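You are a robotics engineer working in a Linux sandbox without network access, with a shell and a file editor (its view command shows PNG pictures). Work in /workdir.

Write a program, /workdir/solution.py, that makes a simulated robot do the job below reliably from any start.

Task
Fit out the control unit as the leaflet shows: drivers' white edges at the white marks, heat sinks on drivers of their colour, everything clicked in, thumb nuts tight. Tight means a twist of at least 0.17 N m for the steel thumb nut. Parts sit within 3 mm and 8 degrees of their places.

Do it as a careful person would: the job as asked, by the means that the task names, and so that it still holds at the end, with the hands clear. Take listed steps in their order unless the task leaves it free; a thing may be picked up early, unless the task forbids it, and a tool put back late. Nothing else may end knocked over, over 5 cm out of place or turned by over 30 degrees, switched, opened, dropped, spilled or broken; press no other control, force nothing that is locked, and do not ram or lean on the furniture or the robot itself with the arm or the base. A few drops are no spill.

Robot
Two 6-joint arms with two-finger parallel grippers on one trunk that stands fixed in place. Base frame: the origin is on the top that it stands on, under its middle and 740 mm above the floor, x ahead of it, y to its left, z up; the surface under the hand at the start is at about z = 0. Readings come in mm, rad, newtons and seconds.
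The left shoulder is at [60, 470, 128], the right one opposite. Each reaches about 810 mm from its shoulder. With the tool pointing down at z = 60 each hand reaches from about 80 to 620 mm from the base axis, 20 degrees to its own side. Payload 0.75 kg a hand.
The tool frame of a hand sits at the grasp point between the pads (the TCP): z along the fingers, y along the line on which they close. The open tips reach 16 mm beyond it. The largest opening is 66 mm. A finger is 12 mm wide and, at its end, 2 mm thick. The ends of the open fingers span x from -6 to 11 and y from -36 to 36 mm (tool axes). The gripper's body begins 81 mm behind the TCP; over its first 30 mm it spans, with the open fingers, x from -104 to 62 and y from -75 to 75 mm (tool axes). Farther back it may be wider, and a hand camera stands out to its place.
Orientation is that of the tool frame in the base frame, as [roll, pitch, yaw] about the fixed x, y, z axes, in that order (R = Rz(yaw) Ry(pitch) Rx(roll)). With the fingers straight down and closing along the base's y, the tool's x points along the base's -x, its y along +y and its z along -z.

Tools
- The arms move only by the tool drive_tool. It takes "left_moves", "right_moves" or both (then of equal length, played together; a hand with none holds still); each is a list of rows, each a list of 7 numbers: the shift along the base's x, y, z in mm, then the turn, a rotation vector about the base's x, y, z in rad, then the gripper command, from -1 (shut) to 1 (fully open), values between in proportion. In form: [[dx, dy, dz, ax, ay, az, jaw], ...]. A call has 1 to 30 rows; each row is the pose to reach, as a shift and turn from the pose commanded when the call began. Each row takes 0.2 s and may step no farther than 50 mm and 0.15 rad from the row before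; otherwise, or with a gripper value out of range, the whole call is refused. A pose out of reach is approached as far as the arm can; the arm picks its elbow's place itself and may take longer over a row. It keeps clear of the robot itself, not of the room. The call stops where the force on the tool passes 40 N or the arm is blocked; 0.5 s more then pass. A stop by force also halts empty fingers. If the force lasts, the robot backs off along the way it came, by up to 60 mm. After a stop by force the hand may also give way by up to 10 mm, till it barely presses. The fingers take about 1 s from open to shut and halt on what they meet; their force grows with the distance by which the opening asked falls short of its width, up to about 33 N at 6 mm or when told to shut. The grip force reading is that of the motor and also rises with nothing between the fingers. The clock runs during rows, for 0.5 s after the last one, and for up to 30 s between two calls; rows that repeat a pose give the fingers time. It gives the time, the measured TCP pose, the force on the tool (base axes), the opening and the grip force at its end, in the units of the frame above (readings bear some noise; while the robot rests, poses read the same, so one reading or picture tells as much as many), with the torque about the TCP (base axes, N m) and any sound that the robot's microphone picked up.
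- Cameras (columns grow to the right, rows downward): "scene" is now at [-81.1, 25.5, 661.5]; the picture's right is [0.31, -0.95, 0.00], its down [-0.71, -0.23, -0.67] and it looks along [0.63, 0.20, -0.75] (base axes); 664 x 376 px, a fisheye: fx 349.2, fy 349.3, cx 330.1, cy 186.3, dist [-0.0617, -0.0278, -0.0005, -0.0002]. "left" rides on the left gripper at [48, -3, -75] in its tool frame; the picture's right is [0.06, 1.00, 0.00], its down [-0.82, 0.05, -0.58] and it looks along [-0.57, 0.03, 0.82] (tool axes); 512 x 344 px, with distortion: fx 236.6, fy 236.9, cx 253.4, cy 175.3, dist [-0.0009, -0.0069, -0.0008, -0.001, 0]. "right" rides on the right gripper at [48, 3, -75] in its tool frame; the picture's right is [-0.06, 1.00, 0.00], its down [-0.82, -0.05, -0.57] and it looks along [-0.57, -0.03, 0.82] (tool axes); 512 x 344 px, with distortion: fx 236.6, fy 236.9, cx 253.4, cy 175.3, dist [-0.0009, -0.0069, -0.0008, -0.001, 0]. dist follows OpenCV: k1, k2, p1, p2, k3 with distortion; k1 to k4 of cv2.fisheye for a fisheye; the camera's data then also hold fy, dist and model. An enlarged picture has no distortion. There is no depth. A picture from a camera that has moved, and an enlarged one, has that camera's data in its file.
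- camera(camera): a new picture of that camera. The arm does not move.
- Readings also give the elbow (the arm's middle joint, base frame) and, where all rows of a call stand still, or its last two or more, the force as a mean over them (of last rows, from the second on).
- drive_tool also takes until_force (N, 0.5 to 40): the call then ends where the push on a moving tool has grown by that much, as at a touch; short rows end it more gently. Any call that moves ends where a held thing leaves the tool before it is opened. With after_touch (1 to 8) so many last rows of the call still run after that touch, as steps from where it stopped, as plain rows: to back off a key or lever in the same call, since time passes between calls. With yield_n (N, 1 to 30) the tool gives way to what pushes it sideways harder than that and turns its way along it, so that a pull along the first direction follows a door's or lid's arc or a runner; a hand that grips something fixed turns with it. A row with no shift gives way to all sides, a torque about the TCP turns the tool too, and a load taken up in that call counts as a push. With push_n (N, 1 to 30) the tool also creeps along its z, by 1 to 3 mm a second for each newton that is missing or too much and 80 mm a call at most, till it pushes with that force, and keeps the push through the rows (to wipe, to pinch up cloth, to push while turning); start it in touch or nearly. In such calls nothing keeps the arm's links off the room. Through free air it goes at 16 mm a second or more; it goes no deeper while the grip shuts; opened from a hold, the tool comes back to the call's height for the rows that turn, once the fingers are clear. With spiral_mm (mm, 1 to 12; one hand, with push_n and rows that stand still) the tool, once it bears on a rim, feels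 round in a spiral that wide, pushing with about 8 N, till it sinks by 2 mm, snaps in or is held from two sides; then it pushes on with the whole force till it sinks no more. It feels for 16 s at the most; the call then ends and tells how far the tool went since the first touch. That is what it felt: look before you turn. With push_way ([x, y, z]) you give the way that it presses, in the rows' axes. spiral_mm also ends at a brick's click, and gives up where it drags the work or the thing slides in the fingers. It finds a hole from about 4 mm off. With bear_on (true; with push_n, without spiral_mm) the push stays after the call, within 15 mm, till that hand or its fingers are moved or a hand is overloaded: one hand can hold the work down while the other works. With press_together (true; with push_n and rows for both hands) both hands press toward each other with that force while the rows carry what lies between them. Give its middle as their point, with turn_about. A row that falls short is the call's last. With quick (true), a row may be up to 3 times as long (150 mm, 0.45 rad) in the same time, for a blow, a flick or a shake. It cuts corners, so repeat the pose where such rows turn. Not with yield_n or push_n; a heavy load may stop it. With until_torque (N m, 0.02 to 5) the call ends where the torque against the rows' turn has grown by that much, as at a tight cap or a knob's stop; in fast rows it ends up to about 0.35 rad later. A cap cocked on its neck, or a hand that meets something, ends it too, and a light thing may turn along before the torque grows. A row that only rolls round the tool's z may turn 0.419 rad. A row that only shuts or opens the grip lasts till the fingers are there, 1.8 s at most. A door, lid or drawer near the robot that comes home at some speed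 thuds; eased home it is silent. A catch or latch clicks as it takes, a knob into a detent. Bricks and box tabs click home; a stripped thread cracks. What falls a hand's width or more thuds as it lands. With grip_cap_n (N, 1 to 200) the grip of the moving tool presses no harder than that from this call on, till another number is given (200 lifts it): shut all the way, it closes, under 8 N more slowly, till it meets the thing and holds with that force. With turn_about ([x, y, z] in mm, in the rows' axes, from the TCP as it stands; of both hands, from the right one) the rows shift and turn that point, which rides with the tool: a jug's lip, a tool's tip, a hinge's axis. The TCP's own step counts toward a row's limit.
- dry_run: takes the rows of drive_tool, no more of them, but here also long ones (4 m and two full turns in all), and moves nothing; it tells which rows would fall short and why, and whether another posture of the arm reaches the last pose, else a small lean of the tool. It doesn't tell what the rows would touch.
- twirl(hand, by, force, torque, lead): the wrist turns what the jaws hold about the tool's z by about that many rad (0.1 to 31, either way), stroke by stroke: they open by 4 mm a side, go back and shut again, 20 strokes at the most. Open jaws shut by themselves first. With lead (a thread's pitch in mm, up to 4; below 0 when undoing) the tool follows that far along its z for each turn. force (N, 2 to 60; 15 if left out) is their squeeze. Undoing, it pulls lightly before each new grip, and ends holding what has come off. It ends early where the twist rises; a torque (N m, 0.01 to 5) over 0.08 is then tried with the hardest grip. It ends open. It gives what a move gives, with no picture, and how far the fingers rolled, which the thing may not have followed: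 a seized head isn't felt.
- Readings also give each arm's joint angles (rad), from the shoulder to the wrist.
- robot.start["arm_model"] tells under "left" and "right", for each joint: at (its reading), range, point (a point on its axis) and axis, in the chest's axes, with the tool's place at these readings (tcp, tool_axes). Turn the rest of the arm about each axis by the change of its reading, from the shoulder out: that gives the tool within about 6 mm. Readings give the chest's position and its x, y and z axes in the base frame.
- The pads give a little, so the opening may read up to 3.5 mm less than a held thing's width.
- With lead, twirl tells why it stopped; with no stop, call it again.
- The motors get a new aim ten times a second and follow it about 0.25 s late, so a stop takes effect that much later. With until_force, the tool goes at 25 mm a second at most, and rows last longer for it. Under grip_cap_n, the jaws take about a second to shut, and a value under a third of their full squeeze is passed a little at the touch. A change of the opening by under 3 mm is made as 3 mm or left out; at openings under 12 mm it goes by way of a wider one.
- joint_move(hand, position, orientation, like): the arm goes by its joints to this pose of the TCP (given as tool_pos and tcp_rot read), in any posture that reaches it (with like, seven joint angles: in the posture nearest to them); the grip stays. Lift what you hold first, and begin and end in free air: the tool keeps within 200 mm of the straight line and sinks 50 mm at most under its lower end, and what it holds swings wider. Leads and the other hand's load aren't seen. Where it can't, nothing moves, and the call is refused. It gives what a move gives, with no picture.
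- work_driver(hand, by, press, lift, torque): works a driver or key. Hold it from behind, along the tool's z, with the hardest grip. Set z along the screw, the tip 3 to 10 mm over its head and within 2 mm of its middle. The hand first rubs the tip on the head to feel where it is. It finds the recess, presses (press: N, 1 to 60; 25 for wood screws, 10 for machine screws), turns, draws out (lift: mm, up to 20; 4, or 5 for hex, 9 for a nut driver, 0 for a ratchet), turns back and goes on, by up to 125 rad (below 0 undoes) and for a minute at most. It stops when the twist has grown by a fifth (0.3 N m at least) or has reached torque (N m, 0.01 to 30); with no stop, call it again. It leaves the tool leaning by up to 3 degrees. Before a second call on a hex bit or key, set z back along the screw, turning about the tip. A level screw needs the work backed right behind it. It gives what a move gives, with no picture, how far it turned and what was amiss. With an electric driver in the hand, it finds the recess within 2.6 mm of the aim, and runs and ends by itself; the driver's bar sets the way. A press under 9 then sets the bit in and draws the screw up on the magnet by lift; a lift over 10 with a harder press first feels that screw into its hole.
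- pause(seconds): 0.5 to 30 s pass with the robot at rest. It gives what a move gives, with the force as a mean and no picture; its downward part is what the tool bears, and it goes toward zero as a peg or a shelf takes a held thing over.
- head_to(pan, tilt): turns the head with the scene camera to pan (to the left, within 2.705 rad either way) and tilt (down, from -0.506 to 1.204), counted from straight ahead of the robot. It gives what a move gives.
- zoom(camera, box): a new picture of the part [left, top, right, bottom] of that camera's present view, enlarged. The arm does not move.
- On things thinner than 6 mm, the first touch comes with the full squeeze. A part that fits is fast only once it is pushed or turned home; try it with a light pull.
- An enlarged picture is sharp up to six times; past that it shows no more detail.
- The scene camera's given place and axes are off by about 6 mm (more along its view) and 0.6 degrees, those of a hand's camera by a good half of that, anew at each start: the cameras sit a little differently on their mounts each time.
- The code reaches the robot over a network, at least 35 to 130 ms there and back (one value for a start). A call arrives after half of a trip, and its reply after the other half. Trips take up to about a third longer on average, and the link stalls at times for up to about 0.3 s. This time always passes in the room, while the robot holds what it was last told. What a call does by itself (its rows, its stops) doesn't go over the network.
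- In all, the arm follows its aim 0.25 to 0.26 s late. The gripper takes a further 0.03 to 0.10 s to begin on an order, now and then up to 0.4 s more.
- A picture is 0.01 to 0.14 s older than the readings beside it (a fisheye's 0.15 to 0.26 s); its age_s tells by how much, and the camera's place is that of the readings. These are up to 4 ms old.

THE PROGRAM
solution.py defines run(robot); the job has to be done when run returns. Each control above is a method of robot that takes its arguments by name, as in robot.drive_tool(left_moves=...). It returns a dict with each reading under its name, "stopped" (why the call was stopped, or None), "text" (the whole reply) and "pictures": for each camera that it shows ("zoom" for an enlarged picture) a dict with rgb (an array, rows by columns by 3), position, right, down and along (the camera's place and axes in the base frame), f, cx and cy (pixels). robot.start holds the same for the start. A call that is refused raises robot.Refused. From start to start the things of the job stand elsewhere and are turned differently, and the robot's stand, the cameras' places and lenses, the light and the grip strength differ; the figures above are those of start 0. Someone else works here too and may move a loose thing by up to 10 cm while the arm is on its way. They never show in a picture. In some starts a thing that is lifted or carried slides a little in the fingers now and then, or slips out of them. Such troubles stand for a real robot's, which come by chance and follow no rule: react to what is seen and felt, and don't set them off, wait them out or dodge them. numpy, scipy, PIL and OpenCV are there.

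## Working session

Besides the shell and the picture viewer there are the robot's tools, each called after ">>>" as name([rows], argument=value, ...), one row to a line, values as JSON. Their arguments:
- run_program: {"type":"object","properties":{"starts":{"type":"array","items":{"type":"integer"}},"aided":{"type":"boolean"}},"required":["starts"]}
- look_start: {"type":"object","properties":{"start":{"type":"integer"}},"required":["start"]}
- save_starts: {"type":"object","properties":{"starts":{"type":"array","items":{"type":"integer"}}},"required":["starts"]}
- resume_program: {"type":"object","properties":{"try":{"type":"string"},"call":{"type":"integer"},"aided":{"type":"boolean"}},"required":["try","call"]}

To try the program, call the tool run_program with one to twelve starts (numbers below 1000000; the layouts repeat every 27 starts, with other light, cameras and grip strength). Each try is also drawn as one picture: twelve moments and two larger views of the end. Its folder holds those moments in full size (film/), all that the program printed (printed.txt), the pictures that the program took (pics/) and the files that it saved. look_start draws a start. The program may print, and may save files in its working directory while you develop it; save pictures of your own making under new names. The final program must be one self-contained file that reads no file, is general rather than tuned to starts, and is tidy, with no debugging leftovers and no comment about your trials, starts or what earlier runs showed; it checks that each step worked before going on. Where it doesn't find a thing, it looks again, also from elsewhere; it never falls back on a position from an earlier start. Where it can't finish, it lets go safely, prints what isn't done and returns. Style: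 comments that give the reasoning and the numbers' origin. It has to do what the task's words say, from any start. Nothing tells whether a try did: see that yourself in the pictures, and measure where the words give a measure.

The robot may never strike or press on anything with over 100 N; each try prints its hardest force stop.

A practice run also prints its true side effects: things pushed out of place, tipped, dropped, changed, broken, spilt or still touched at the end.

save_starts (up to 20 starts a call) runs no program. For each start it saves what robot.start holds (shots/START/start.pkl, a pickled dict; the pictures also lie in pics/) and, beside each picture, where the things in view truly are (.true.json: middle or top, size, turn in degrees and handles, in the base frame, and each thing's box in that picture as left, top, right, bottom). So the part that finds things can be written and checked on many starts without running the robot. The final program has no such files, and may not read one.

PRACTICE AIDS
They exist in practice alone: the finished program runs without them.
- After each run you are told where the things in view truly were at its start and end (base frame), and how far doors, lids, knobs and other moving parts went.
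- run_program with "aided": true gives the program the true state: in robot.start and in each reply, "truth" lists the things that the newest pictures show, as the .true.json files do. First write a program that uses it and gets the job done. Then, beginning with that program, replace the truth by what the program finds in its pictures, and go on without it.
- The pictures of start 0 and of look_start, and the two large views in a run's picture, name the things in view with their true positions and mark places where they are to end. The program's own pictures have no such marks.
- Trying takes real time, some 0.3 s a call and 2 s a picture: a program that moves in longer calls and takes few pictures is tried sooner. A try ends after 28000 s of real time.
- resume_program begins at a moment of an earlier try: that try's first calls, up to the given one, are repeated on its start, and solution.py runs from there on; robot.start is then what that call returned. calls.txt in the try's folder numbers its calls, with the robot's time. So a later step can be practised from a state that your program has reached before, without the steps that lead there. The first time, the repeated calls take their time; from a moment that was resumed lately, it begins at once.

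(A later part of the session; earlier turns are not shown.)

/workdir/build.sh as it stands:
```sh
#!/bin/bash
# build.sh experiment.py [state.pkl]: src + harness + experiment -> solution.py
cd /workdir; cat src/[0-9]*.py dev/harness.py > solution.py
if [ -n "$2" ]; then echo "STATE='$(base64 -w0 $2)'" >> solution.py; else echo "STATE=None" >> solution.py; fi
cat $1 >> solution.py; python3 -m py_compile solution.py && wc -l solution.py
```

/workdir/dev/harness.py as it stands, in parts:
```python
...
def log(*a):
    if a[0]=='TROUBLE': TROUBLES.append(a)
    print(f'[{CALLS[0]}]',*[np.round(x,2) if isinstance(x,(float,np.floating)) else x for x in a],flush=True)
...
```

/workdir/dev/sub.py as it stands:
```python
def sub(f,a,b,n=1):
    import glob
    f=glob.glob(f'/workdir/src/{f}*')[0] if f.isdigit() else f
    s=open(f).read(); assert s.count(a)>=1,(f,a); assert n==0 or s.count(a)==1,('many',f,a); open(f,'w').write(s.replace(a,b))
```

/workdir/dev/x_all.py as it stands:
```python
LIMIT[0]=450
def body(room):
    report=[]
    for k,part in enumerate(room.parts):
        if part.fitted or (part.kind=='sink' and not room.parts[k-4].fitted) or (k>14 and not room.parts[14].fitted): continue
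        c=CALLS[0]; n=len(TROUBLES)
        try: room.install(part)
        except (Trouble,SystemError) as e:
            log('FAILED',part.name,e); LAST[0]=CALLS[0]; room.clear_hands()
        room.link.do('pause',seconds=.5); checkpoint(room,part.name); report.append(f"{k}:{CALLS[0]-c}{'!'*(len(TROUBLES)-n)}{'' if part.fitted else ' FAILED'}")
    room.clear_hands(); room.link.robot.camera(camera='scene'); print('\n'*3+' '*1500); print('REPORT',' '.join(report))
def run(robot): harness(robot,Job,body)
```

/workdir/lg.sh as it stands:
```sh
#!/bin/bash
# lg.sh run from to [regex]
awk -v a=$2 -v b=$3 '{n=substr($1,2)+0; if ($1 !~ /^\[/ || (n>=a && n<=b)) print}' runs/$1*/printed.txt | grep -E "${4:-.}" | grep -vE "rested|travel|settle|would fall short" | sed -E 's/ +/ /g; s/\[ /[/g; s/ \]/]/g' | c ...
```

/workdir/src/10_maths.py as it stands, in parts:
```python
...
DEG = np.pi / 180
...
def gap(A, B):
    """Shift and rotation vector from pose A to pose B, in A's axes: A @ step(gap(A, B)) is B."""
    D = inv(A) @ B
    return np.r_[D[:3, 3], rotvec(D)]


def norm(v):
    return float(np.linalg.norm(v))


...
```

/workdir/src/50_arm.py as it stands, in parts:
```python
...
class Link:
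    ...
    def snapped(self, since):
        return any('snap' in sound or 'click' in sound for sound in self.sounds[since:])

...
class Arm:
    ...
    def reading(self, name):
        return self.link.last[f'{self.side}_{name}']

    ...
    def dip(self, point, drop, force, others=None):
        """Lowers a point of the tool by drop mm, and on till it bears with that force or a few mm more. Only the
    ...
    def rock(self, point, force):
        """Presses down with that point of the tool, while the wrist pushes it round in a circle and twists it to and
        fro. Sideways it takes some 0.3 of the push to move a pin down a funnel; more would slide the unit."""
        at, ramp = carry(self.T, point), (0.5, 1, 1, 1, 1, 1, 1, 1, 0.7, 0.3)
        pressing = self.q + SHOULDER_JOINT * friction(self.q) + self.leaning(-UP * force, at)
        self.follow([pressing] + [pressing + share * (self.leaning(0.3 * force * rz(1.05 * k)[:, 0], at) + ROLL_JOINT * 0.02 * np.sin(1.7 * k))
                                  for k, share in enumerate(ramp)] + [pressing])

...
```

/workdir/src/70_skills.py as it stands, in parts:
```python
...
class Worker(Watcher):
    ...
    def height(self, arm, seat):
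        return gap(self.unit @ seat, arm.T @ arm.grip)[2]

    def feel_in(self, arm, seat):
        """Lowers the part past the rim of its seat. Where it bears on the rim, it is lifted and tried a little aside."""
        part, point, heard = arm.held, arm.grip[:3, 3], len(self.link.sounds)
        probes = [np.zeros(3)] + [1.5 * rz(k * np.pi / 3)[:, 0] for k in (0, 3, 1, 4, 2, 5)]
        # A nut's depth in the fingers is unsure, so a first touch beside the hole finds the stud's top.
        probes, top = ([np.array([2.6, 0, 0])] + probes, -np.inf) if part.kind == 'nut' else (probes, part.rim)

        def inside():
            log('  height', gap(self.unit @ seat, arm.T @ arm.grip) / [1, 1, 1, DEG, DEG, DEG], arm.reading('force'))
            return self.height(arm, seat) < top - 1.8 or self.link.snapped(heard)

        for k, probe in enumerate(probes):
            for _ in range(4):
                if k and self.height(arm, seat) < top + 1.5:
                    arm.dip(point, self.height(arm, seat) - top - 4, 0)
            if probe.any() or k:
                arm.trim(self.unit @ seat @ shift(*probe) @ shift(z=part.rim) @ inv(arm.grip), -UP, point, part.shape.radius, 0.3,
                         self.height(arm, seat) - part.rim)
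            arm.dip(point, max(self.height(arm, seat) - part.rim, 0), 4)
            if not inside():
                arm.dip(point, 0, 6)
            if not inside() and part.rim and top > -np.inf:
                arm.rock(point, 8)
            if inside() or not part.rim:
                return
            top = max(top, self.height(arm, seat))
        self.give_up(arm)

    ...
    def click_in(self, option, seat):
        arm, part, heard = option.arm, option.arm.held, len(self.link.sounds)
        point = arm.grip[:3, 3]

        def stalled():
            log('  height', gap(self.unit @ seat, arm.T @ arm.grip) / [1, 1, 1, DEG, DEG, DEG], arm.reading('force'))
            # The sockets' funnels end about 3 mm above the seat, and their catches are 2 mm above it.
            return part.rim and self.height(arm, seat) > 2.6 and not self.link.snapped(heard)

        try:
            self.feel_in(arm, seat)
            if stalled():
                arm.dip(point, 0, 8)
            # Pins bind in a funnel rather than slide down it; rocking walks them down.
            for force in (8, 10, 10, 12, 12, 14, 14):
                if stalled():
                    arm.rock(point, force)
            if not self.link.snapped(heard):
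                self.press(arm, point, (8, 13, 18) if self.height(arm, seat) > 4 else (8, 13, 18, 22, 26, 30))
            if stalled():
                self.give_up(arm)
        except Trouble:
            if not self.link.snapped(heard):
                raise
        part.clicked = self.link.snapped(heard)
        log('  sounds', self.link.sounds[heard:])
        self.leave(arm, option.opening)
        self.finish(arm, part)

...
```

```bash
cd /workdir && cat src/50_arm.py
```

```text
# ------------------------------------------------------------------ the arms
# The links are those of robot.start['arm_model']: waist, shoulder, elbow and a wrist whose three axes meet.

SHOULDER = {'left': np.array([59.7, 470, 128.1]), 'right': np.array([59.7, -470, 128.1])}
JOINT_SIGNS = {'left': np.array([-1, 1, 1, -1, 1, -1]), 'right': np.ones(6)}
UPPER_ARM, FOREARM, HAND, ELBOW_BEND = 305.94, 300.0, 200.0, 0.1974
# The joints' ranges less a margin; the elbow and the wrist also stay away from their straight positions.
LOWEST = np.array([-2.9, -1.7, 0.34, -2.9, 0.35, -2.9])
HIGHEST = np.array([2.9, 1.17, 2.95, 2.9, 2.1, 2.9])
# On the way it may use a part of that margin.
ENDS = LOWEST - [0.1, 0.08, 0.1, 0.1, 0.2, 0.1], HIGHEST + [0.1, 0.03, 0.12, 0.1, 0.07, 0.1]
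# A joint sticks until its aim has moved by up to this much (rad), as seen in sweeps back and forth.
STICKING = np.array([0.012, 0.055, 0.028, 0.022, 0.018, 0.014])
# By so much the places scatter where it comes to rest on the same move.
SCATTER = np.array([0.002, 0.005, 0.007, 0.003, 0.005, 0.003])
# The joints' stiffness in N mm per rad.
SPRINGS = np.array([43, 265, 227, 10.4, 37, 10.4]) * 1e3
# Swung to and fro by these angles, a wrist joint ends within 2 mrad of its aim; else it moves in jumps of 5 to 12.
SHAKE = np.array([18, -14, 11, -9, 7, -5, 3, 0, 0]) / 1000
SHOULDER_JOINT, ROLL_JOINT = np.eye(6)[[1, 5]]
REACH = 604.0
DOWN = np.diag([-1.0, 1.0, -1.0])


def forward(side, q):
    upper, fore = rz(q[0]) @ ry(q[1] + ELBOW_BEND), rz(q[0]) @ ry(q[1] + q[2])
    R = fore @ rz(q[3]) @ ry(q[4]) @ rz(q[5])
    return pose(R, SHOULDER[side] + UPPER_ARM * upper[:, 2] + FOREARM * fore[:, 2] + HAND * R[:, 2])


def inverse(side, T):
    """Joint angles with the elbow up; for a pose that is too far, those of the arm stretched toward it."""
    wrist = T[:3, 3] - HAND * T[:3, 2] - SHOULDER[side]
    bend = np.arccos(np.clip((wrist @ wrist - UPPER_ARM ** 2 - FOREARM ** 2) / (2 * UPPER_ARM * FOREARM), -1, 1))
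    waist, elbow = np.arctan2(wrist[1], wrist[0]), bend + ELBOW_BEND
    shoulder = (np.arctan2(np.hypot(*wrist[:2]), wrist[2]) - ELBOW_BEND
                - np.arctan2(FOREARM * np.sin(bend), UPPER_ARM + FOREARM * np.cos(bend)))
    M = (rz(waist) @ ry(shoulder + elbow)).T @ T[:3, :3]
    return np.array([waist, shoulder, elbow, np.arctan2(M[1, 2], M[0, 2]), np.arccos(np.clip(M[2, 2], -1, 1)),
                     np.arctan2(M[2, 1], -M[2, 0])])


def droop(q):
    """How far the motors must aim beyond the joints to bear the arm's weight (fitted to rests in 32 postures)."""
    fore = ry(q[1] + q[2])
    wrist = fore @ rz(q[3])
    pull = np.cross(UP, (wrist @ ry(q[4]))[:, 2])
    shoulder = 2.8 - 20 * np.sin(q[1] + ELBOW_BEND) - 17.6 * np.sin(q[1] + q[2]) - 3 * pull[1]
    return np.array([0, shoulder, -4.7, -8.4 * pull @ fore[:, 2], -4 * pull @ wrist[:, 1], 0]) / 1000


def friction(q):
    """How far each joint trails its aim for its friction, which at the shoulder grows with the load."""
    return np.array([2.3, 8.3 - 460 * droop(q)[1], 7.7, 2.5, 4.0, 2.4]) / 1000


def slack(q):
    """How far the tightest joint is from the end of its usable range."""
    return float(np.minimum(q - LOWEST, HIGHEST - q).min())


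def picture_pose(picture):
    U, _, V = np.linalg.svd(np.array([picture['right'], picture['down'], picture['along']]).T)
    return pose(U @ V, picture['position'])


def swung(T, target, way, point):
    """The tool's pose T, turned about way like the target and swung about the wrist till that point of it lies on the
    line that runs along way through its place at the target. A millimetre leans it by just a quarter of a degree."""
    wrist, turn = carry(T, (0, 0, -HAND)), rotvec(target @ inv(T)) @ way
    lever = carry(T, point) - wrist
    miss = carry(target, point) - carry(T, point) - turn * np.cross(way, lever)
    return shift(*wrist) @ pose(rotation(turn * way + np.cross(way, miss) / (lever @ way))) @ shift(*-wrist) @ T


class Trouble(Exception):
    """A step did not come out as it should."""


class Stopped(Trouble):
    """The robot ended a move early."""


class Lost(Trouble):
    """A thing is not where it was thought to be."""


class Link:
    """The robot's controls and its newest readings."""

    def __init__(self, robot):
        self.robot, self.angles, self.sounds = robot, {}, []
        self.take(robot.start)

    def take(self, reply):
        self.last = reply
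        self.sounds += [reply['heard']] if reply.get('heard') else []
        for side in SHOULDER:
            q = np.array(reply[f'{side}_joint angles'])[[0, 1, 3, 4, 5, 6]] * JOINT_SIGNS[side]
            # The place of the TCP is read more finely than the joints' angles that it comes from.
            change = wrap(inverse(side, pose(forward(side, q)[:3, :3], reply[f'{side}_tool_pos'])) - q)
            self.angles[side] = q + change * (np.abs(change).max() < 0.03)
        return reply

    def snapped(self, since):
        return any('snap' in sound or 'click' in sound for sound in self.sounds[since:])

    def do(self, control, **arguments):
        return self.take(getattr(self.robot, control)(**arguments))

    def zoom(self, camera, box):
        return self.robot.zoom(camera=camera, box=[round(float(b), 1) for b in box])['pictures']['zoom']


class Arm:
    """One arm. Poses are the true ones of its fingers: the readings, corrected by the calibration."""

    def __init__(self, link, side, lens):
        self.link, self.side, self.lens = link, side, lens
        self.base, self.offsets, self.flange = EYE, np.zeros(6), EYE
        self.sights = []                        # joint angles, the unit's pose in the tool frame, and its true pose
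        self.mount = self.eye = inv(forward(side, self.q)) @ picture_pose(lens)     # the camera as told, and as it is
        self.tint = View(lens, EYE).tint
        self.aim, self.jaw = self.q, 1.0
        self.lead = np.zeros(6)                 # the way that each joint has turned last
        self.rests = 0                          # how often it has rested since the robot last shifted its aim
        self.bias = np.zeros(6)                 # what its friction has lately needed beyond the usual
        self.held = self.grasp = None           # the part between the fingers
        self.taken = self.grip = None           # its pose in the tool frame: when it was taken, and when last seen

    def reading(self, name):
        return self.link.last[f'{self.side}_{name}']

    @property
    def q(self):
        return self.link.angles[self.side]

    @property
    def opening(self):
        return self.reading('gripper_width')

    @property
    def T(self):
        return self.place(self.q)

    def place(self, q):
        return self.base @ forward(self.side, q + self.offsets) @ self.flange

    def solve(self, T):
        q = inverse(self.side, inv(self.base) @ T @ inv(self.flange)) - self.offsets
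        return np.r_[q[:5], wrap(q[5])]

    def within_reach(self, T):
        """The pose T, drawn level toward the shoulder by as much as it lies out of reach."""
        wrist = carry(inv(self.base) @ T @ inv(self.flange), (0, 0, -HAND)) - SHOULDER[self.side]
        excess = norm(wrist[:2]) - np.sqrt(max(REACH ** 2 - wrist[2] ** 2, 0))
        return shift(*(-max(excess, 0) * unit(wrist[:2]))) @ T

    def calibrate(self):
        """Fits the place of its base, its joints' offsets and its flange to the sights."""
        spreads = np.array([8, 8, 3, 0.01, 0.01, 0.02] + [0.05] * 6 + [1, 1, 1.5, 0.003, 0.003, 0.003])
        foot, weights, x = shift(*SHOULDER[self.side][:2]), np.ones(len(self.sights)), np.zeros(18)

        def misses(x):
            base, self.offsets, flange = (x * spreads).reshape(3, 6)
            self.base, self.flange = foot @ step(base) @ inv(foot), step(flange)
            return np.array([gap(true, self.place(q) @ seen) for q, seen, true in self.sights]) / [0.3, 0.3, 0.3, 0.002, 0.002, 0.0012]

        for _ in range(3):
            x = least_squares(lambda x: np.r_[x, (misses(x) * weights[:, None]).ravel()], x, method='lm', ftol=1e-4, diff_step=None).x
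            weights = 1 / np.sqrt(1 + (misses(x) ** 2).mean(1) / 2)
        log('  calibrate', np.sqrt((misses(x) ** 2).mean(0)), (x * spreads / np.r_[1, 1, 1, [DEG] * 9, 1, 1, 1, [DEG] * 3]))

    def hold(self, part, grasp, grip):
        """Notes a part between the fingers, which centre it and line it up with their pads."""
        closing, grip = grip[:3, grasp.axis], grip.copy()
        if part.kind != 'nut':
            grip[:3, :3] = rotation(np.cross(closing, [0, np.sign(closing[1]), 0])) @ grip[:3, :3]
        grip[1, 3] -= carry(grip, part.shape.middle)[1]
        self.held, self.grasp, self.taken, self.grip, part.T = part, grasp, grip, grip, None

    def bodies(self):
        """What of the hand hides things from its camera."""
        return [(fingers(round(self.opening * 2) / 2), self.T)] + ([(self.held.shape, self.T @ self.grip)] if self.held else [])

    def look(self, points, margin=0.0):
        """An enlarged picture that shows these points with so many mm round them."""
        lens, X = self.lens, carry(inv(self.T @ self.eye), np.atleast_2d(points))
        depth = np.maximum(X[:, 2:], 30)
        at, pad = lens['f'] * X[:, :2] / depth + [lens['cx'], lens['cy']], lens['f'] * margin / depth
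        size = np.array(lens['rgb'].shape[1::-1], float)
        low, high = np.clip((at - pad).min(0), 0, size), np.clip((at + pad).max(0), 0, size)
        # The shapes are true to about 0.2 mm: more than 6 pixels a mm would only show their faults.
        half = size / 2 * np.clip(max(((high - low) / size).max(), lens['f'] / depth.min() / 6), 1 / 6, 1)
        middle = np.clip((low + high) / 2, half, size - half)
        return View(self.link.zoom(self.side, [*(middle - half), *(middle + half)]), self.T @ self.eye, self.tint)

    def rows(self, aims):
        A, *rest = (forward(self.side, q + droop(q) + self.bias) for q in (self.aim, *aims))
        rows, turn = [], np.zeros(3)
        for B in rest:
            # Past half a turn the rotation vector goes on growing rather than flipping over.
            w = rotvec(B[:3, :3] @ A[:3, :3].T)
            turn = min(w, w - 2 * np.pi * unit(w), key=lambda v: norm(v - turn))
            rows.append([*map(float, B[:3, 3] - A[:3, 3]), *map(float, turn), self.jaw])
        return {f'{self.side}_moves': rows}

    def allowed(self, T, spare):
        """The robot keeps the hand well away from the arm's own base, and only it knows just how far."""
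        inward = SHOULDER[self.side][:2] - carry(T, TIP)[:2]
        if norm(inward) > 215:
            return True
        way = np.linspace(self.aim, self.solve(shift(*-60 * unit(inward), 130) @ T), 9)[1:]
        way = [*way, self.solve(shift(*spare * unit(inward)) @ T)]
        short = self.link.robot.dry_run(**self.rows(way)).get(f'{self.side} hand would fall short', '')
        return str(len(way)) not in short.split('(')[0]

    def follow(self, aims, **options):
        """Moves the aim through these joint angles, a row each, or more where a step is too long."""
        path, aims = [], np.clip(aims, *ENDS)
        for start, end in zip([self.aim, *aims], aims):
            n = 1
            while True:
                poses = [forward(self.side, start + (end - start) * k / n) for k in range(n + 1)]
                steps = np.array([gap(A, B) for A, B in zip(poses, poses[1:])])
                turn = 0.135 if np.abs(end - start)[:5].max() > 1e-9 else 0.3        # a mere roll may be faster
                if np.linalg.norm(steps[:, :3], axis=1).max() < 44 and np.linalg.norm(steps[:, 3:], axis=1).max() < turn:
                    break
                n += 1 + n // 4
            path += [start + (end - start) * k / n for k in range(1, n + 1)]
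            self.lead = np.clip(self.lead + (end - start) / friction(end), -1, 1)
        # 20 rows turn by less than half a turn, so that their rotation vectors stay unambiguous.
        for first in range(0, len(path), 20):
            reply = self.link.do('drive_tool', **self.rows(path[first:first + 20]), **options)
            self.aim = path[first:first + 20][-1]
            behind = np.abs(self.aim - self.q).max()
            short = 'short by' in reply['text'] or behind > 0.4
            if short or reply['stopped'] or 'now the measured one' in reply['text'] or 'push_n' in options:
                self.aim, self.lead, self.rests, self.bias = self.q, np.zeros(6), 0, np.zeros(6)
            self.check(reply)
            if short and behind > 0.1:
                raise Stopped(f'the {self.side} arm has fallen short')
        return reply

    def check(self, reply):
        # The thinnest part, a fuse, keeps the fingers more than 3 mm apart.
        if self.held and self.jaw == -1 and (self.opening < 1.5 or 'left the tool' in (reply['stopped'] or '')):
            part, self.held = self.held, None
            part.hints = [carry(self.T @ self.grip, part.shape.middle)]
            raise Trouble(f'the {part.name} has slipped out of the {self.side} hand')
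        if reply['stopped']:
            raise Stopped(reply['stopped'])

    def rested(self):
        """Rows count from the robot's own aim, which stops and falling short shift unseen. At rest in free air
        the joints tell where it is, but for where they happen to stick: so it is the mean of all the rests that
        counts, and what is left of each is put down to friction."""
        error, self.rests = self.aim - self.q - self.lead * friction(self.q), self.rests + 1
        change = error - np.clip(0.6 * error, -SCATTER, SCATTER)
        log('      rested', error * 1000, self.rests, self.bias * 1000)
        self.aim, self.bias = self.aim - change, (self.bias + change) * (1 - 1 / self.rests)

    def relax(self):
        """Ends any push or pull, and stays where it is."""
        self.follow([self.q] * 2)
        self.lead = np.zeros(6)

    def open_to(self, width, **options):
        self.jaw = float(np.clip(width / 33 - 1, -1, 1))
        return self.follow([self.aim] * 2, **options)

    def roll_to(self, angle, **options):
        return self.follow([np.r_[self.aim[:5], angle]], **options)

    def come_in(self, target, way, back=25.0):
        """Arrives at the target along the direction way, from so many mm back, with every joint last moved as it
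        moves on that way. Then the joints' friction holds the hand off its aim by the same amount each time,
        and the hand goes straight on when the aim does."""
        goal = self.solve(target)
        start, before = (goal + wrap(self.solve(self.within_reach(shift(*-way * d) @ target)) - goal) for d in (back, 6))
        turning = np.where(goal - before < -1e-3, -1, 1)
        aim = goal + turning * friction(goal)
        wound = aim - turning * np.maximum(turning * (goal - start), 1.3 * STICKING)
        self.follow([aim + start - goal, wound, wound, *(wound + (aim - wound) * k for k in (0.4, 0.7, 0.9, 1, 1, 1))])
        self.rested()

    def settle(self, target, way):
        """Comes in until the wrist can do the rest."""
        for _ in range(3):
            self.come_in(target, way)
            miss = carry(self.T, TIP) - carry(target, TIP)
            log('    settle', miss, rotvec(self.T @ inv(target)) / DEG)
            if norm(np.cross(miss, way)) < 2.0 and norm(miss) < 4.0 and norm(gap(self.T, target)[3:]) < 1.0 * DEG:
                break

    def steer(self, target, way, point, advance):
        """Goes on along way by so many mm, and onto the target's line."""
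        start = swung(self.T, target, way, point)
        self.glide([shift(*way * d) @ start for d in np.linspace(0, advance, int(advance / 4) + 2)[1:]])

    def trim(self, target, way, point, reach, fine=0.35, drop=0.0):
        """Swings a point of the tool onto the target's line, till no wrist joint puts it off by more than fine mm,
        nor what reaches so far out from the tool's axis. With drop, this is to hold after a dip by that much."""
        level = carry(self.T, point)[2] - drop
        for _ in range(5):
            q = self.dipped(self.q, point, level if drop else None)
            change = wrap(self.solve(swung(self.place(q), target, way, point)) - q)
            wrong = np.abs(change) * [0, 0, 0, HAND * np.sin(q[4]), HAND, reach] > fine
            log('    trim', change[3:] * 1000)
            if not wrong.any():
                break
            aim = np.where(wrong, self.q + change, self.aim)
            self.follow([aim + wrong * angle for angle in SHAKE])
            self.aim, self.lead = aim + 0.6 * wrong * (self.q - aim), self.lead * ~wrong

    def dipped(self, q, point, level):
        """The joint angles q with the shoulder turned till that point of the tool is at that level."""
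        for _ in range(3 if level is not None else 0):
            here, on = (carry(self.place(q + SHOULDER_JOINT * angle), point)[2] for angle in (0, 1e-3))
            q = q + SHOULDER_JOINT * 1e-3 * (level - here) / (on - here)
        return q

    def dip(self, point, drop, force, others=None):
        """Lowers a point of the tool by drop mm, and on till it bears with that force or a few mm more. Only the
        shoulder turns, and the others aim where they are: they stay stuck, so the way is a known arc without their jumps."""
        at, lead = carry(self.T, point), SHOULDER_JOINT * (-1 if drop < 0 and not force else 1)
        aim = self.dipped(self.q, point, at[2] - drop) + lead * (friction(self.q) + self.leaning(-UP * force, at))
        start, aim = (np.where(SHOULDER_JOINT, shoulder, self.q if others is None else others) for shoulder in (self.aim, aim))
        self.follow([*np.linspace(start, aim, int(abs(drop) / 3) + 3)[1:], aim])
        self.lead = lead

    def rock(self, point, force):
        """Presses down with that point of the tool, while the wrist pushes it round in a circle and twists it to and
        fro. Sideways it takes some 0.3 of the push to move a pin down a funnel; more would slide the unit."""
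        at, ramp = carry(self.T, point), (0.5, 1, 1, 1, 1, 1, 1, 1, 0.7, 0.3)
        pressing = self.q + SHOULDER_JOINT * friction(self.q) + self.leaning(-UP * force, at)
        self.follow([pressing] + [pressing + share * (self.leaning(0.3 * force * rz(1.05 * k)[:, 0], at) + ROLL_JOINT * 0.02 * np.sin(1.7 * k))
                                  for k, share in enumerate(ramp)] + [pressing])

    def leaning(self, force, point):
        """By how much the aim must go beyond the joints for that point of the hand to press with that force (N)."""
        local = carry(inv(self.T), point)
        slopes = np.array([carry(self.place(self.q + 1e-4 * axis), local) - point for axis in np.eye(6)]) / 1e-4
        return slopes @ force / SPRINGS

    def glide(self, poses, **options):
        """Goes on from where the hand is through these poses. A joint that turns back is first given its slack."""
        q, lead, half, aims = self.q, self.lead, friction(self.q), []
        sag = self.aim - q - lead * half
        for T in poses:
            new = q + wrap(self.solve(self.within_reach(T)) - q)
            turned = np.where(np.abs(new - q) > 0.0012, np.sign(new - q), lead)
            if (turned * lead < 0).any():
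                aims.append(q + sag + turned * half)
            q, lead = new, turned
            aims.append(q + sag + lead * half)
        reply = self.follow([*aims, aims[-1]], **options)
        self.lead = lead
        return reply
```

```bash
cd /workdir && ls runs/051_start5 | head -30 && ./build.sh dev/x_all.py runs/051_start5/state_545.pkl
```

```text
calls.txt
dev.pkl
film
film.png
pics
printed.txt
solution.py
state_545.pkl
2362 solution.py
```

>>> resume_program(try="051_start5", call=545)

```text
start 5: the program ran to its end; ended at 2205 s after 799 calls; force stops 0; side effects: none; picture: runs/055_start5/film.png
truly, at the start (base frame, mm): control unit middle [336.0, 94.0, 47.0], turned -91.0 degrees; fan bridge middle [459.0, 385.0, 7.0], turned -95.0 degrees; red motor driver middle [226.0, 267.0, 7.0], turned -163.0 degrees; green motor driver middle [200.0, 322.0, 7.0], turned 93.0 degrees; blue motor driver middle [192.0, 127.0, 7.0], turned -135.0 degrees; purple motor driver middle [146.0, 365.0, 7.0], turned 47.0 degrees; red heat sink middle [395.0, 276.0, 7.0], turned -70.0 degrees; green heat sink middle [354.0, 232.0, 7.0], turned 40.0 degrees; red blade fuse middle [428.0, -140.0, 3.0], turned 62.0 degrees; blue blade fuse middle [481.0, -21.0, 3.0], turned 119.0 degrees; yellow blade fuse middle [359.0, -188.0, 3.0], turned -68.0 degrees; relay middle [194.0, 35.0, 7.0], turned -75.0 degrees; green terminal block middle [339.0, -83.0, 6.0], turned 55.0 degrees; orange terminal block middle [147.0, -13.0, 6.0], turned 94.0 degrees; steel thumb nut middle [424.0, -75.0, 7.0], turned 110.0 degrees; steel thumb nut middle [336.0, -254.0, 7.0], turned -6.0 degrees
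truly, at the end (base frame, mm): control unit middle [333.0, 92.0, 47.0], turned -89.0 degrees; fan bridge middle [356.0, 92.0, 82.0], turned -89.0 degrees; purple motor driver middle [356.0, 39.0, 53.0], turned -89.0 degrees; green heat sink middle [356.0, 110.0, 65.0], turned 92.0 degrees; red blade fuse middle [302.0, 162.0, 55.0], turned -90.0 degrees; yellow blade fuse middle [303.0, 116.0, 56.0], turned 91.0 degrees; relay middle [303.0, 88.0, 61.0], turned 90.0 degrees; green terminal block middle [303.0, 56.0, 57.0], turned 91.0 degrees; orange terminal block middle [304.0, 27.0, 57.0], turned 91.0 degrees; steel thumb nut middle [356.0, -3.0, 91.0], turned 162.0 degrees; steel thumb nut middle [354.0, 187.0, 91.0], turned 100.0 degrees; square fan middle [356.0, 92.0, 93.0], turned -179.0 degrees; driver rack middle [269.0, 365.0, 6.0], turned -90.0 degrees; fuse rack middle [269.0, -170.0, 7.0], turned -90.0 degrees
1.61 -0.33  0.16 -0.06] [-6.1, 7.3, 2.5]
[1331]   height [-0.3  -0.59  1.61 -0.33  0.16 -0.06] [-6.1, 7.3, 2.5]
[1332]     press 8 [3.9, -4.6, 15.2] [341.41  92.79  96.29]
[1333]     press 13 [2.9, -2.6, 19.9] [341.48  92.73  96.18]
[1334] HEARD snap
[1334]     press 18 [5.8, -7.1, 22.1] [341.29  92.54  94.48]
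[1334]   height [-0.44 -0.46 -0.4  -0.44  0.3  -0.06] [5.8, -7.1, 22.1]
[1334]   sounds ['snap']
[1337]       rested [-0.06  2.78 -1.99  0.05  4.22  3.62] 7 [ 0.96 -3.04  4.95 -0.32 -3.96 -0.66]
[1338]   unit 0.52 518 [-0.16 -0.01  0.52  0.08  0.17 -0.03] z 0.27
[1338]   seated black fan 0.7 906 [ 0.6   0.29  0.17 -0.62 -0.87 -0.01]
[1339] CHECKPOINT black fan
[1341]       rested [-0.33  6.27 -8.57 -1.98  4.28 -2.72] 8 [ 0.8  -1.66  3.56 -0.25 -1.95  0.67]
[1342]       rested [-0.    0.36 -0.63 -0.    0.28 -0.01] 2 [0. 0. 0. 0. 0. 0.]
[1342]   travel left 1 19 30



                                                                                                                                                                                                                                                                                                                                                                                                                                                                                                                                                                                                                                                                                                                                                                                                                                                                                                                                                                                                                                                                                                                                                                                                                                                                                                                                                                                                                                                                                                                                                            
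REPORT 8:36 9:92 10:69 11:126 12:85 13:63 14:40 15:142 16:108! 17:33
[1344] END real 1288.67 cpu 60.48 sim 2205.2
```

```bash
cd /workdir; W=150 ./lg.sh 055_start5 545 1400 '^\[' | grep -E "height|TROUBLE|CHECKPOINT|HEARD|seated|twists" | head -120
```

```text
[566] height [-0.15 -0.38 6.5 -0.17 0.04 0.22] [-2.8, 4.7, 2.8]
[567] height [-0.25 -0.41 6.09 -0.21 0.08 0.23] [-1.6, 5.1, 3.2]
[568] height [0.04 0.49 4.15 -0.29 -0.12 0.35] [0.2, 1.4, 8.0]
[568] height [0.04 0.49 4.15 -0.29 -0.12 0.35] [0.2, 1.4, 8.0]
[569] height [-0.06 0.48 4.05 -0.29 -0.12 0.36] [-2.2, 5.3, 7.7]
[570] height [-0.4 1.9 3.75 -0.07 -0.46 0.5] [-3.1, 3.2, 9.3]
[571] height [-0.74 2.18 2.73 -0.12 -0.56 0.4] [0.5, 0.1, 12.8]
[572] height [-1.17 3.77 2.48 0.15 -0.64 0.41] [0.2, 0.3, 12.4]
[572] height [-1.17 3.77 2.48 0.15 -0.64 0.41] [0.2, 0.3, 12.4]
[572] height [-1.17 3.77 2.48 0.15 -0.64 0.41] [0.2, 0.3, 12.4]
[572] height [-1.17 3.77 2.48 0.15 -0.64 0.41] [0.2, 0.3, 12.4]
[576] HEARD snap
[576] height [-1.11 3.82 -0.02 0.29 -0.88 0.79] [2.6, -0.3, 16.6]
[580] seated red fuse 0.51 309 [0.32 -0.41 0.14 0.35 -0.27 -0.61]
[581] CHECKPOINT red fuse
[661] height [-0.22 -0.18 5.13 0.23 0. -0.13] [-5.8, 8.3, 4.8]
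[662] height [-0.38 -0.52 4.64 0.36 -0.18 -0.] [-4.4, 9.1, 8.4]
[662] height [-0.38 -0.52 4.64 0.36 -0.18 -0.] [-4.4, 9.1, 8.4]
[662] height [-0.38 -0.52 4.64 0.36 -0.18 -0.] [-4.4, 9.1, 8.4]
[663] height [-0.35 -0.49 4.54 0.43 -0.27 -0.06] [-5.6, 9.6, 8.7]
[664] height [-0.12 -0.11 3.28 0.65 -0.41 -0.07] [-0.5, 0.3, 13.5]
[665] height [-0.17 -0.24 2.55 0.56 -0.47 -0.17] [-2.0, 4.3, 13.4]
[665] height [-0.17 -0.24 2.55 0.56 -0.47 -0.17] [-2.0, 4.3, 13.4]
[665] height [-0.17 -0.24 2.55 0.56 -0.47 -0.17] [-2.0, 4.3, 13.4]
[665] height [-0.17 -0.24 2.55 0.56 -0.47 -0.17] [-2.0, 4.3, 13.4]
[665] height [-0.17 -0.24 2.55 0.56 -0.47 -0.17] [-2.0, 4.3, 13.4]
[668] HEARD snap
[668] height [-0.24 0.32 -0.6 0.82 -0.56 -0.11] [0.7, 0.6, 14.5]
[672] seated blue fuse 0.54 310 [0.24 -0.18 0.32 0.27 0.16 -0.36]
[673] CHECKPOINT blue fuse
[720] height [-0.07 -0.34 7. 0.2 0.65 0.36] [-1.9, 3.3, 4.5]
[721] height [-0. -0.37 6.5 0.14 0.74 0.35] [-3.2, 5.2, 4.4]
[722] height [-0.03 -0.43 4.84 0.3 0.98 0.31] [0.2, 2.0, 7.0]
[730] height [0.88 -0.05 6.73 0.52 0.65 0.55] [-5.1, 7.3, 3.4]
[731] height [0.83 -0.29 6.04 0.42 0.79 0.6] [-4.5, 7.8, 5.6]
[732] height [0.47 -0.63 4.54 0.3 0.98 0.42] [-1.7, 1.4, 6.7]
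[732] height [0.47 -0.63 4.54 0.3 0.98 0.42] [-1.7, 1.4, 6.7]
[733] height [0.57 -0.63 4.54 0.3 0.98 0.42] [-4.4, 5.7, 7.8]
[734] height [0.66 -0.88 4.27 0.56 1.16 0.64] [-1.6, 3.5, 8.2]
[735] height [0.69 -0.38 3.59 0.48 1.1 0.51] [-2.4, 5.4, 11.9]
[736] height [0.73 -0.64 2.8 0.35 1.29 0.33] [1.8, -2.4, 15.4]
[737] HEARD snap
[737] height [0.36 -0.7 1.21 0.19 1.53 0.33] [4.3, -5.4, 14.9]
[737] height [0.36 -0.7 1.21 0.19 1.53 0.33] [4.3, -5.4, 14.9]
[737] height [0.36 -0.7 1.21 0.19 1.53 0.33] [4.3, -5.4, 14.9]
[737] height [0.36 -0.7 1.21 0.19 1.53 0.33] [4.3, -5.4, 14.9]
[741] seated yellow fuse 0.49 314 [0.06 -0.18 0.74 -1.51 0.19 -0.06]
[742] CHECKPOINT yellow fuse
[798] height [0.24 -0.06 6.77 -1.87 0.16 -0.15] [-6.1, 10.0, 3.7]
[799] height [0.24 0.04 6.57 -1.87 0.16 -0.15] [-6.4, 9.0, 6.0]
[800] height [0.38 -0.6 4.9 -2.09 0.52 -0.71] [-3.7, 5.0, 11.4]
[810] height [2.37 0.67 6.36 -1.81 0.07 -0.2] [-5.9, 8.5, 5.6]
[811] height [2.37 0.59 6.38 -1.93 0.27 -0.19] [-7.0, 9.0, 6.7]
[812] height [2.48 -0.84 5.03 -2.41 1.06 -0.79] [-3.4, 4.2, 11.4]
[822] height [-0.8 1.6 6.75 -2.15 2.35 -0.24] [-5.8, 8.5, 3.5]
[823] height [-0.34 1.96 6.76 -2.21 2.44 -0.25] [-2.9, 4.0, 7.5]
[824] height [2.42 -0.4 4.04 -2.5 2.4 -0.58] [-3.5, 2.7, 7.0]
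[832] height [1.16 2.15 5.43 -2.28 3.16 0.18] [-5.0, 10.4, 4.4]
[833] height [1.21 2.14 5.45 -2.45 3.46 0.2] [-6.1, 10.9, 6.9]
[834] height [2.27 -1.41 4.04 -2.82 3.78 -0.08] [-8.2, 9.5, 8.4]
[840] height [-0.34 -0.98 5.97 -3.19 4.96 -0.08] [-5.7, 7.1, 5.8]
[841] height [-0.29 -0.85 6.02 -3.46 5.41 -0.28] [-8.2, 10.9, 6.4]
[842] height [2.13 -0.42 3.09 -3.66 5.17 -0.45] [1.3, -5.1, 13.5]
[842] height [2.13 -0.42 3.09 -3.66 5.17 -0.45] [1.3, -5.1, 13.5]
[843] height [2.21 -0.42 3.12 -3.8 5.42 -0.44] [-5.9, 8.7, 7.0]
[844] height [3.07 1.05 2.53 -3.88 5.52 -0.49] [-2.3, 3.1, 11.4]
[844] height [3.07 1.05 2.53 -3.88 5.52 -0.49] [-2.3, 3.1, 11.4]
[844] height [3.07 1.05 2.53 -3.88 5.52 -0.49] [-2.3, 3.1, 11.4]
[844] height [3.07 1.05 2.53 -3.88 5.52 -0.49] [-2.3, 3.1, 11.4]
[844] height [3.07 1.05 2.53 -3.88 5.52 -0.49] [-2.3, 3.1, 11.4]
[844] height [3.07 1.05 2.53 -3.88 5.52 -0.49] [-2.3, 3.1, 11.4]
[850] height [2.99 0.8 1.27 -4.38 5.55 -0.62] [0.7, -0.5, 36.1]
[854] seated white relay 0.32 545 [-0.71 -0.37 1.39 1.11 9.19 -0.5]
[862] HEARD snap
[867] seated white relay 0.48 643 [0.37 0.15 1.41 -0.47 5.03 -0.39]
[868] CHECKPOINT white relay
[944] height [0.34 -0.14 3.88 -0.62 0.2 0.36] [-5.7, 9.2, -1.8]
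[944] height [0.34 -0.14 3.88 -0.62 0.2 0.36] [-5.7, 9.2, -1.8]
[944] height [0.34 -0.14 3.88 -0.62 0.2 0.36] [-5.7, 9.2, -1.8]
[944] height [0.34 -0.14 3.88 -0.62 0.2 0.36] [-5.7, 9.2, -1.8]
[945] height [0.23 0.19 1.6 -0.81 0.55 0.31] [-5.7, 11.0, 5.4]
[945] height [0.23 0.19 1.6 -0.81 0.55 0.31] [-5.7, 11.0, 5.4]
[945] height [0.23 0.19 1.6 -0.81 0.55 0.31] [-5.7, 11.0, 5.4]
[945] height [0.23 0.19 1.6 -0.81 0.55 0.31] [-5.7, 11.0, 5.4]
[945] height [0.23 0.19 1.6 -0.81 0.55 0.31] [-5.7, 11.0, 5.4]
[945] height [0.23 0.19 1.6 -0.81 0.55 0.31] [-5.7, 11.0, 5.4]
[945] height [0.23 0.19 1.6 -0.81 0.55 0.31] [-5.7, 11.0, 5.4]
[948] HEARD snap
[948] height [0.09 -0.09 0.4 -0.96 0.93 0.29] [-1.6, 1.2, 17.2]
[952] seated green block 0.67 537 [0.03 -0.32 0.43 -0.74 -0.08 0.39]
[953] CHECKPOINT green block
[1007] height [1.21 0.08 6.36 -0.99 -0.8 0.16] [-3.7, 6.4, 4.6]
[1008] height [1.21 0.08 6.36 -0.99 -0.8 0.16] [-5.1, 10.4, 9.7]
[1009] height [0.48 -0.08 0.95 -1.18 -0.19 0.14] [1.2, -1.5, 10.0]
[1009] height [0.48 -0.08 0.95 -1.18 -0.19 0.14] [1.2, -1.5, 10.0]
[1009] height [0.48 -0.08 0.95 -1.18 -0.19 0.14] [1.2, -1.5, 10.0]
[1009] height [0.48 -0.08 0.95 -1.18 -0.19 0.14] [1.2, -1.5, 10.0]
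[1009] height [0.48 -0.08 0.95 -1.18 -0.19 0.14] [1.2, -1.5, 10.0]
[1009] height [0.48 -0.08 0.95 -1.18 -0.19 0.14] [1.2, -1.5, 10.0]
[1009] height [0.48 -0.08 0.95 -1.18 -0.19 0.14] [1.2, -1.5, 10.0]
[1009] height [0.48 -0.08 0.95 -1.18 -0.19 0.14] [1.2, -1.5, 10.0]
[1009] height [0.48 -0.08 0.95 -1.18 -0.19 0.14] [1.2, -1.5, 10.0]
[1011] HEARD snap
[1011] height [0.3 -0.23 0.09 -1. -0.04 0.19] [0.6, 0.7, 13.6]
[1015] seated orange block 0.63 537 [-0.07 0.21 0.07 0.73 -0.06 -0.01]
[1016] CHECKPOINT orange block
[1044] height [0.08 -0.34 13.97 0.36 -0.12 -0.13] [-6.5, 9.2, -2.4]
[1044] height [0.08 -0.34 13.97 0.36 -0.12 -0.13] [-6.5, 9.2, -2.4]
[1044] height [0.08 -0.34 13.97 0.36 -0.12 -0.13] [-6.5, 9.2, -2.4]
[1045] height [-0.86 -0.49 9.86 0.22 0.06 0.23] [0.0, 1.3, 1.6]
[1046] height [-0.15 0.53 5.71 0.54 0.02 -0.23] [1.6, -1.9, 2.8]
[1047] height [-0.33 -0.48 1.48 0.45 -0.34 0.22] [0.0, -0.8, 3.1]
[1048] height [-0.71 -0.8 -0.44 0.21 -0.02 0.13] [3.8, -6.2, 12.9]
[1049] height [0.37 0.16 -0.33 0.41 -0.29 -0.17] [0.3, 0.2, 4.9]
[1055] seated orange bridge 0.73 569 [0.71 0.5 -0.47 0.11 -0.2 0.06]
[1056] CHECKPOINT orange bridge
[1119] height [3.01 0.85 10.4 -0.02 -0.89 0.33] [-5.4, 6.3, 6.2]
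[1120] height [3.13 1.23 10.41 -0.13 -0.86 0.32] [-7.0, 7.3, 7.2]
[1120] height [3.13 1.23 10.41 -0.13 -0.86 0.32] [-7.0, 7.3, 7.2]
[1124] height [-0.16 0.53 7.51 -1.18 0.5 -0.03] [-5.8, 6.2, 1.9]
```

View /workdir/runs/055_start5/film.png

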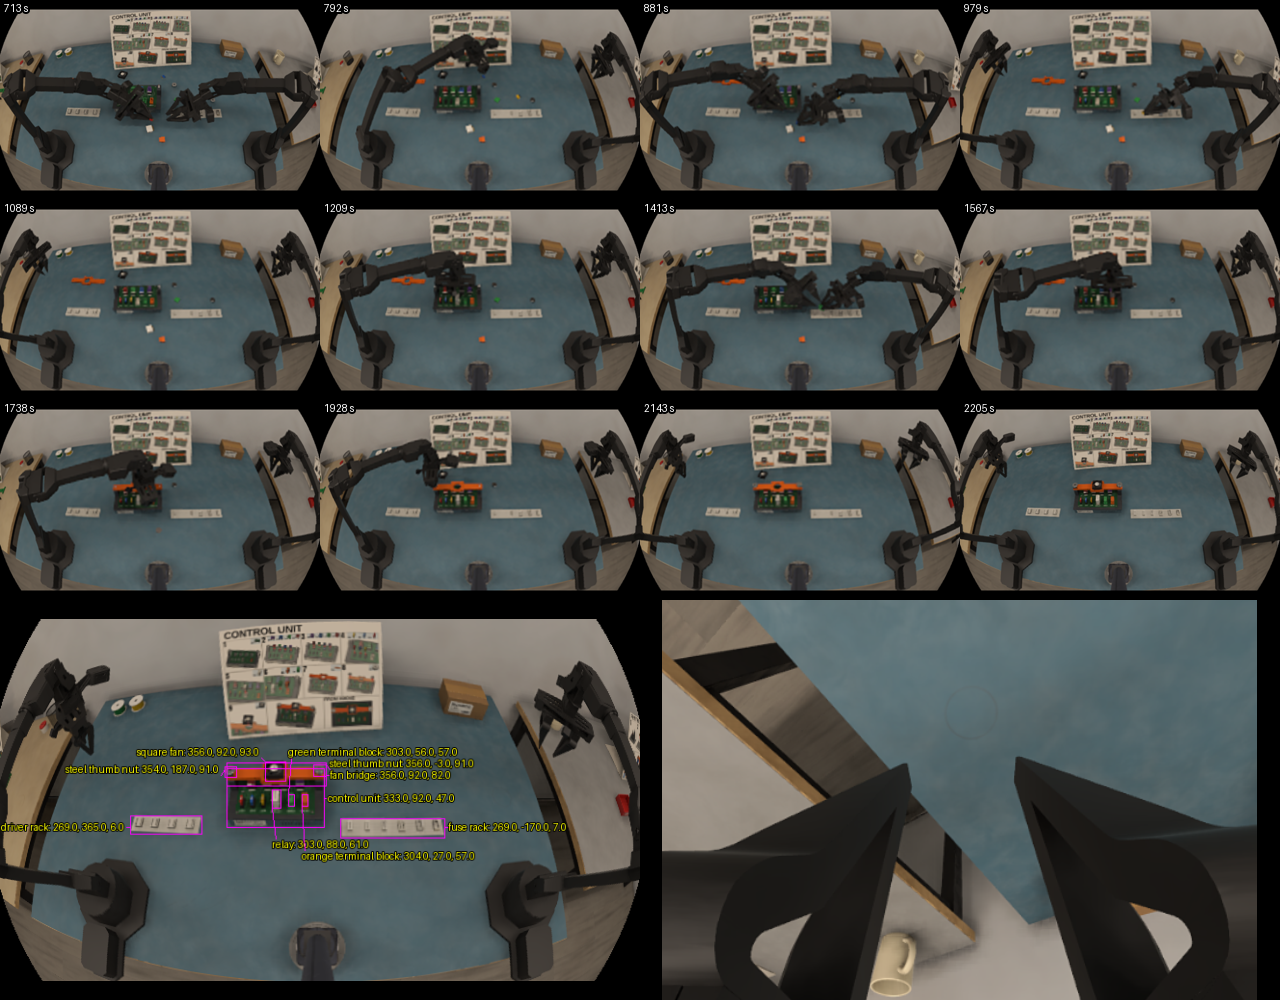

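```bash
cd /workdir && cat > /tmp/e.py <<'EOF'
exec(open('dev/sub.py').read())
sub('70', '''        def inside():
            log('  height', gap(self.unit @ seat, arm.T @ arm.grip) / [1, 1, 1, DEG, DEG, DEG], arm.reading('force'))
            return self.height(arm, seat) < top - 1.8 or self.link.snapped(heard)

        for k, probe in enumerate(probes):
            for _ in range(4):
''', '''        def below(level):
            log('  height', gap(self.unit @ seat, arm.T @ arm.grip) / [1, 1, 1, DEG, DEG, DEG], arm.reading('force'))
            return self.height(arm, seat) < level or self.link.snapped(heard)

        for k, probe in enumerate(probes):
            if k and norm(gap(self.unit @ seat, arm.T @ arm.grip)[3:5]) > 4 * DEG:
                break
            for _ in range(4):
''')
sub('70', '''            if not inside():
                arm.dip(point, 0, 6)
            if not inside() and part.rim and top > -np.inf:
                arm.rock(point, 8)
            if inside() or not part.rim:
                return
            top = max(top, self.height(arm, seat))
''', '''            if not below(top - 1.8):
                arm.dip(point, 0, 6)
            if below(top - 1.8) or not part.rim:
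                return
            touch = self.height(arm, seat)
            if top > -np.inf:
                arm.rock(point, 8)
                if below(touch - 1):
                    return
            top = max(top, touch)
''')
sub('70', '''            log('  height', gap(self.unit @ seat, arm.T @ arm.grip) / [1, 1, 1, DEG, DEG, DEG], arm.reading('force'))
            # The sockets' funnels''', '''            # The sockets' funnels''')
sub('70', '''                if stalled():
                    arm.rock(point, force)
''', '''                if stalled():
                    arm.rock(point, force)
                    log('  height', gap(self.unit @ seat, arm.T @ arm.grip) / [1, 1, 1, DEG, DEG, DEG], arm.reading('force'))
''')
EOF
python3 /tmp/e.py; W=150 ./lg.sh 055_start5 1100 1400 '^\[' | grep -E "height|TROUBLE|CHECKPOINT|HEARD|seated|twists|stroke|held" | head -70; ./build.sh dev/x_all.py
```

```text
[1106] held nut 0.56 251 [-0.01 0.01 3.69 -0. -0. 0.]
[1113] held nut 0.62 248 [0.01 0. 3.95 -0. 0. 0.]
[1116] held nut 0.62 248 [0.02 0. 4.06 -0. 0. 0.]
[1119] height [3.01 0.85 10.4 -0.02 -0.89 0.33] [-5.4, 6.3, 6.2]
[1120] height [3.13 1.23 10.41 -0.13 -0.86 0.32] [-7.0, 7.3, 7.2]
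[1120] height [3.13 1.23 10.41 -0.13 -0.86 0.32] [-7.0, 7.3, 7.2]
[1124] height [-0.16 0.53 7.51 -1.18 0.5 -0.03] [-5.8, 6.2, 1.9]
[1124] height [-0.16 0.53 7.51 -1.18 0.5 -0.03] [-5.8, 6.2, 1.9]
[1124] height [-0.16 0.53 7.51 -1.18 0.5 -0.03] [-5.8, 6.2, 1.9]
[1127] stroke 5.94 [0.12 -1.9] 2.21 22.8
[1133] stroke 3.42 [0.09 0.66] 2.21 22.4
[1141] stroke 6.5 [0.27 -0.15] 2.21 22.8
[1147] stroke 1.37 [-0.28 -0.41] 2.21 22.8
[1155] stroke 6.3 [-0.07 0.92] 2.21 22.8
[1161] stroke 1.07 [-0.11 -0.66] 2.21 22.8
[1172] stroke 5.22 [-0.15 0.23] 2.21 22.8
[1178] stroke 2.09 [-0.41 -0.39] 2.21 22.8
[1193] twists [0.24 0.33 0.27] 6.09
[1197] nut height 0.63 [-0.37 -0.14 1.38 0. -0. 0.]
[1198] CHECKPOINT steel nut
[1220] held nut 0.62 255 [-0.01 -0.01 2.61 0. -0. 0.]
[1221] TROUBLE the right arm has fallen short
[1229] held nut 0.62 249 [-0.03 0. 2.63 -0. -0. 0.]
[1231] height [2.44 -0.13 11.1 -0.21 -0.58 0.18] [2.7, 4.7, 12.0]
[1232] height [2.39 -0.3 11.11 -0.33 -0.57 0.17] [-2.8, -4.2, 8.4]
[1232] height [2.39 -0.3 11.11 -0.33 -0.57 0.17] [-2.8, -4.2, 8.4]
[1236] height [-0.17 0.01 10.32 -0.29 0.17 0.13] [-4.5, -10.2, 3.3]
[1237] height [-0.17 0.05 10.22 -0.17 0.16 0.13] [-7.9, -11.1, 4.2]
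[1238] height [-0.37 0.23 7.14 -0.02 -0.19 0.27] [4.2, 6.5, 16.3]
[1241] stroke 7.84 [0.29 0.6] 2.2 22.8
[1247] stroke 6.94 [0.53 0.12] 2.2 22.8
[1253] stroke 7.77 [-0.85 -0.3] 2.2 22.8
[1259] stroke 1.68 [0.94 0.25] 2.2 22.4
[1267] stroke 11.37 [0.04 0.12] 2.2 22.8
[1275] stroke 3.32 [0.39 -0.16] 2.2 22.8
[1282] stroke 11.38 [0.04 -0.] 2.2 22.8
[1289] stroke 3.31 [1.1 0.14] 2.2 22.8
[1301] twists [0.17 0.3 0.21] 0.78
[1305] nut height 0.64 [-0.08 -0.17 0.67 0. 0. -0.]
[1306] CHECKPOINT steel nut
[1324] held black fan 0.88 760 [0. 0.04 -0.47 0.29 0.06 -0.05] opening 38.9
[1330] held black fan 0.18 750 [0.05 -0.14 0. -0.46 -0.23 0.3] opening 38.9
[1330] held again 0.75 755 [-0.02 0.06 -6.1 0.01 -0.37 -0.05]
[1331] height [-0.3 -0.59 1.61 -0.33 0.16 -0.06] [-6.1, 7.3, 2.5]
[1331] height [-0.3 -0.59 1.61 -0.33 0.16 -0.06] [-6.1, 7.3, 2.5]
[1331] height [-0.3 -0.59 1.61 -0.33 0.16 -0.06] [-6.1, 7.3, 2.5]
[1331] height [-0.3 -0.59 1.61 -0.33 0.16 -0.06] [-6.1, 7.3, 2.5]
[1331] height [-0.3 -0.59 1.61 -0.33 0.16 -0.06] [-6.1, 7.3, 2.5]
[1331] height [-0.3 -0.59 1.61 -0.33 0.16 -0.06] [-6.1, 7.3, 2.5]
[1331] height [-0.3 -0.59 1.61 -0.33 0.16 -0.06] [-6.1, 7.3, 2.5]
[1331] height [-0.3 -0.59 1.61 -0.33 0.16 -0.06] [-6.1, 7.3, 2.5]
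[1331] height [-0.3 -0.59 1.61 -0.33 0.16 -0.06] [-6.1, 7.3, 2.5]
[1331] height [-0.3 -0.59 1.61 -0.33 0.16 -0.06] [-6.1, 7.3, 2.5]
[1331] height [-0.3 -0.59 1.61 -0.33 0.16 -0.06] [-6.1, 7.3, 2.5]
[1334] HEARD snap
[1334] height [-0.44 -0.46 -0.4 -0.44 0.3 -0.06] [5.8, -7.1, 22.1]
[1338] seated black fan 0.7 906 [0.6 0.29 0.17 -0.62 -0.87 -0.01]
[1339] CHECKPOINT black fan
2367 solution.py
```

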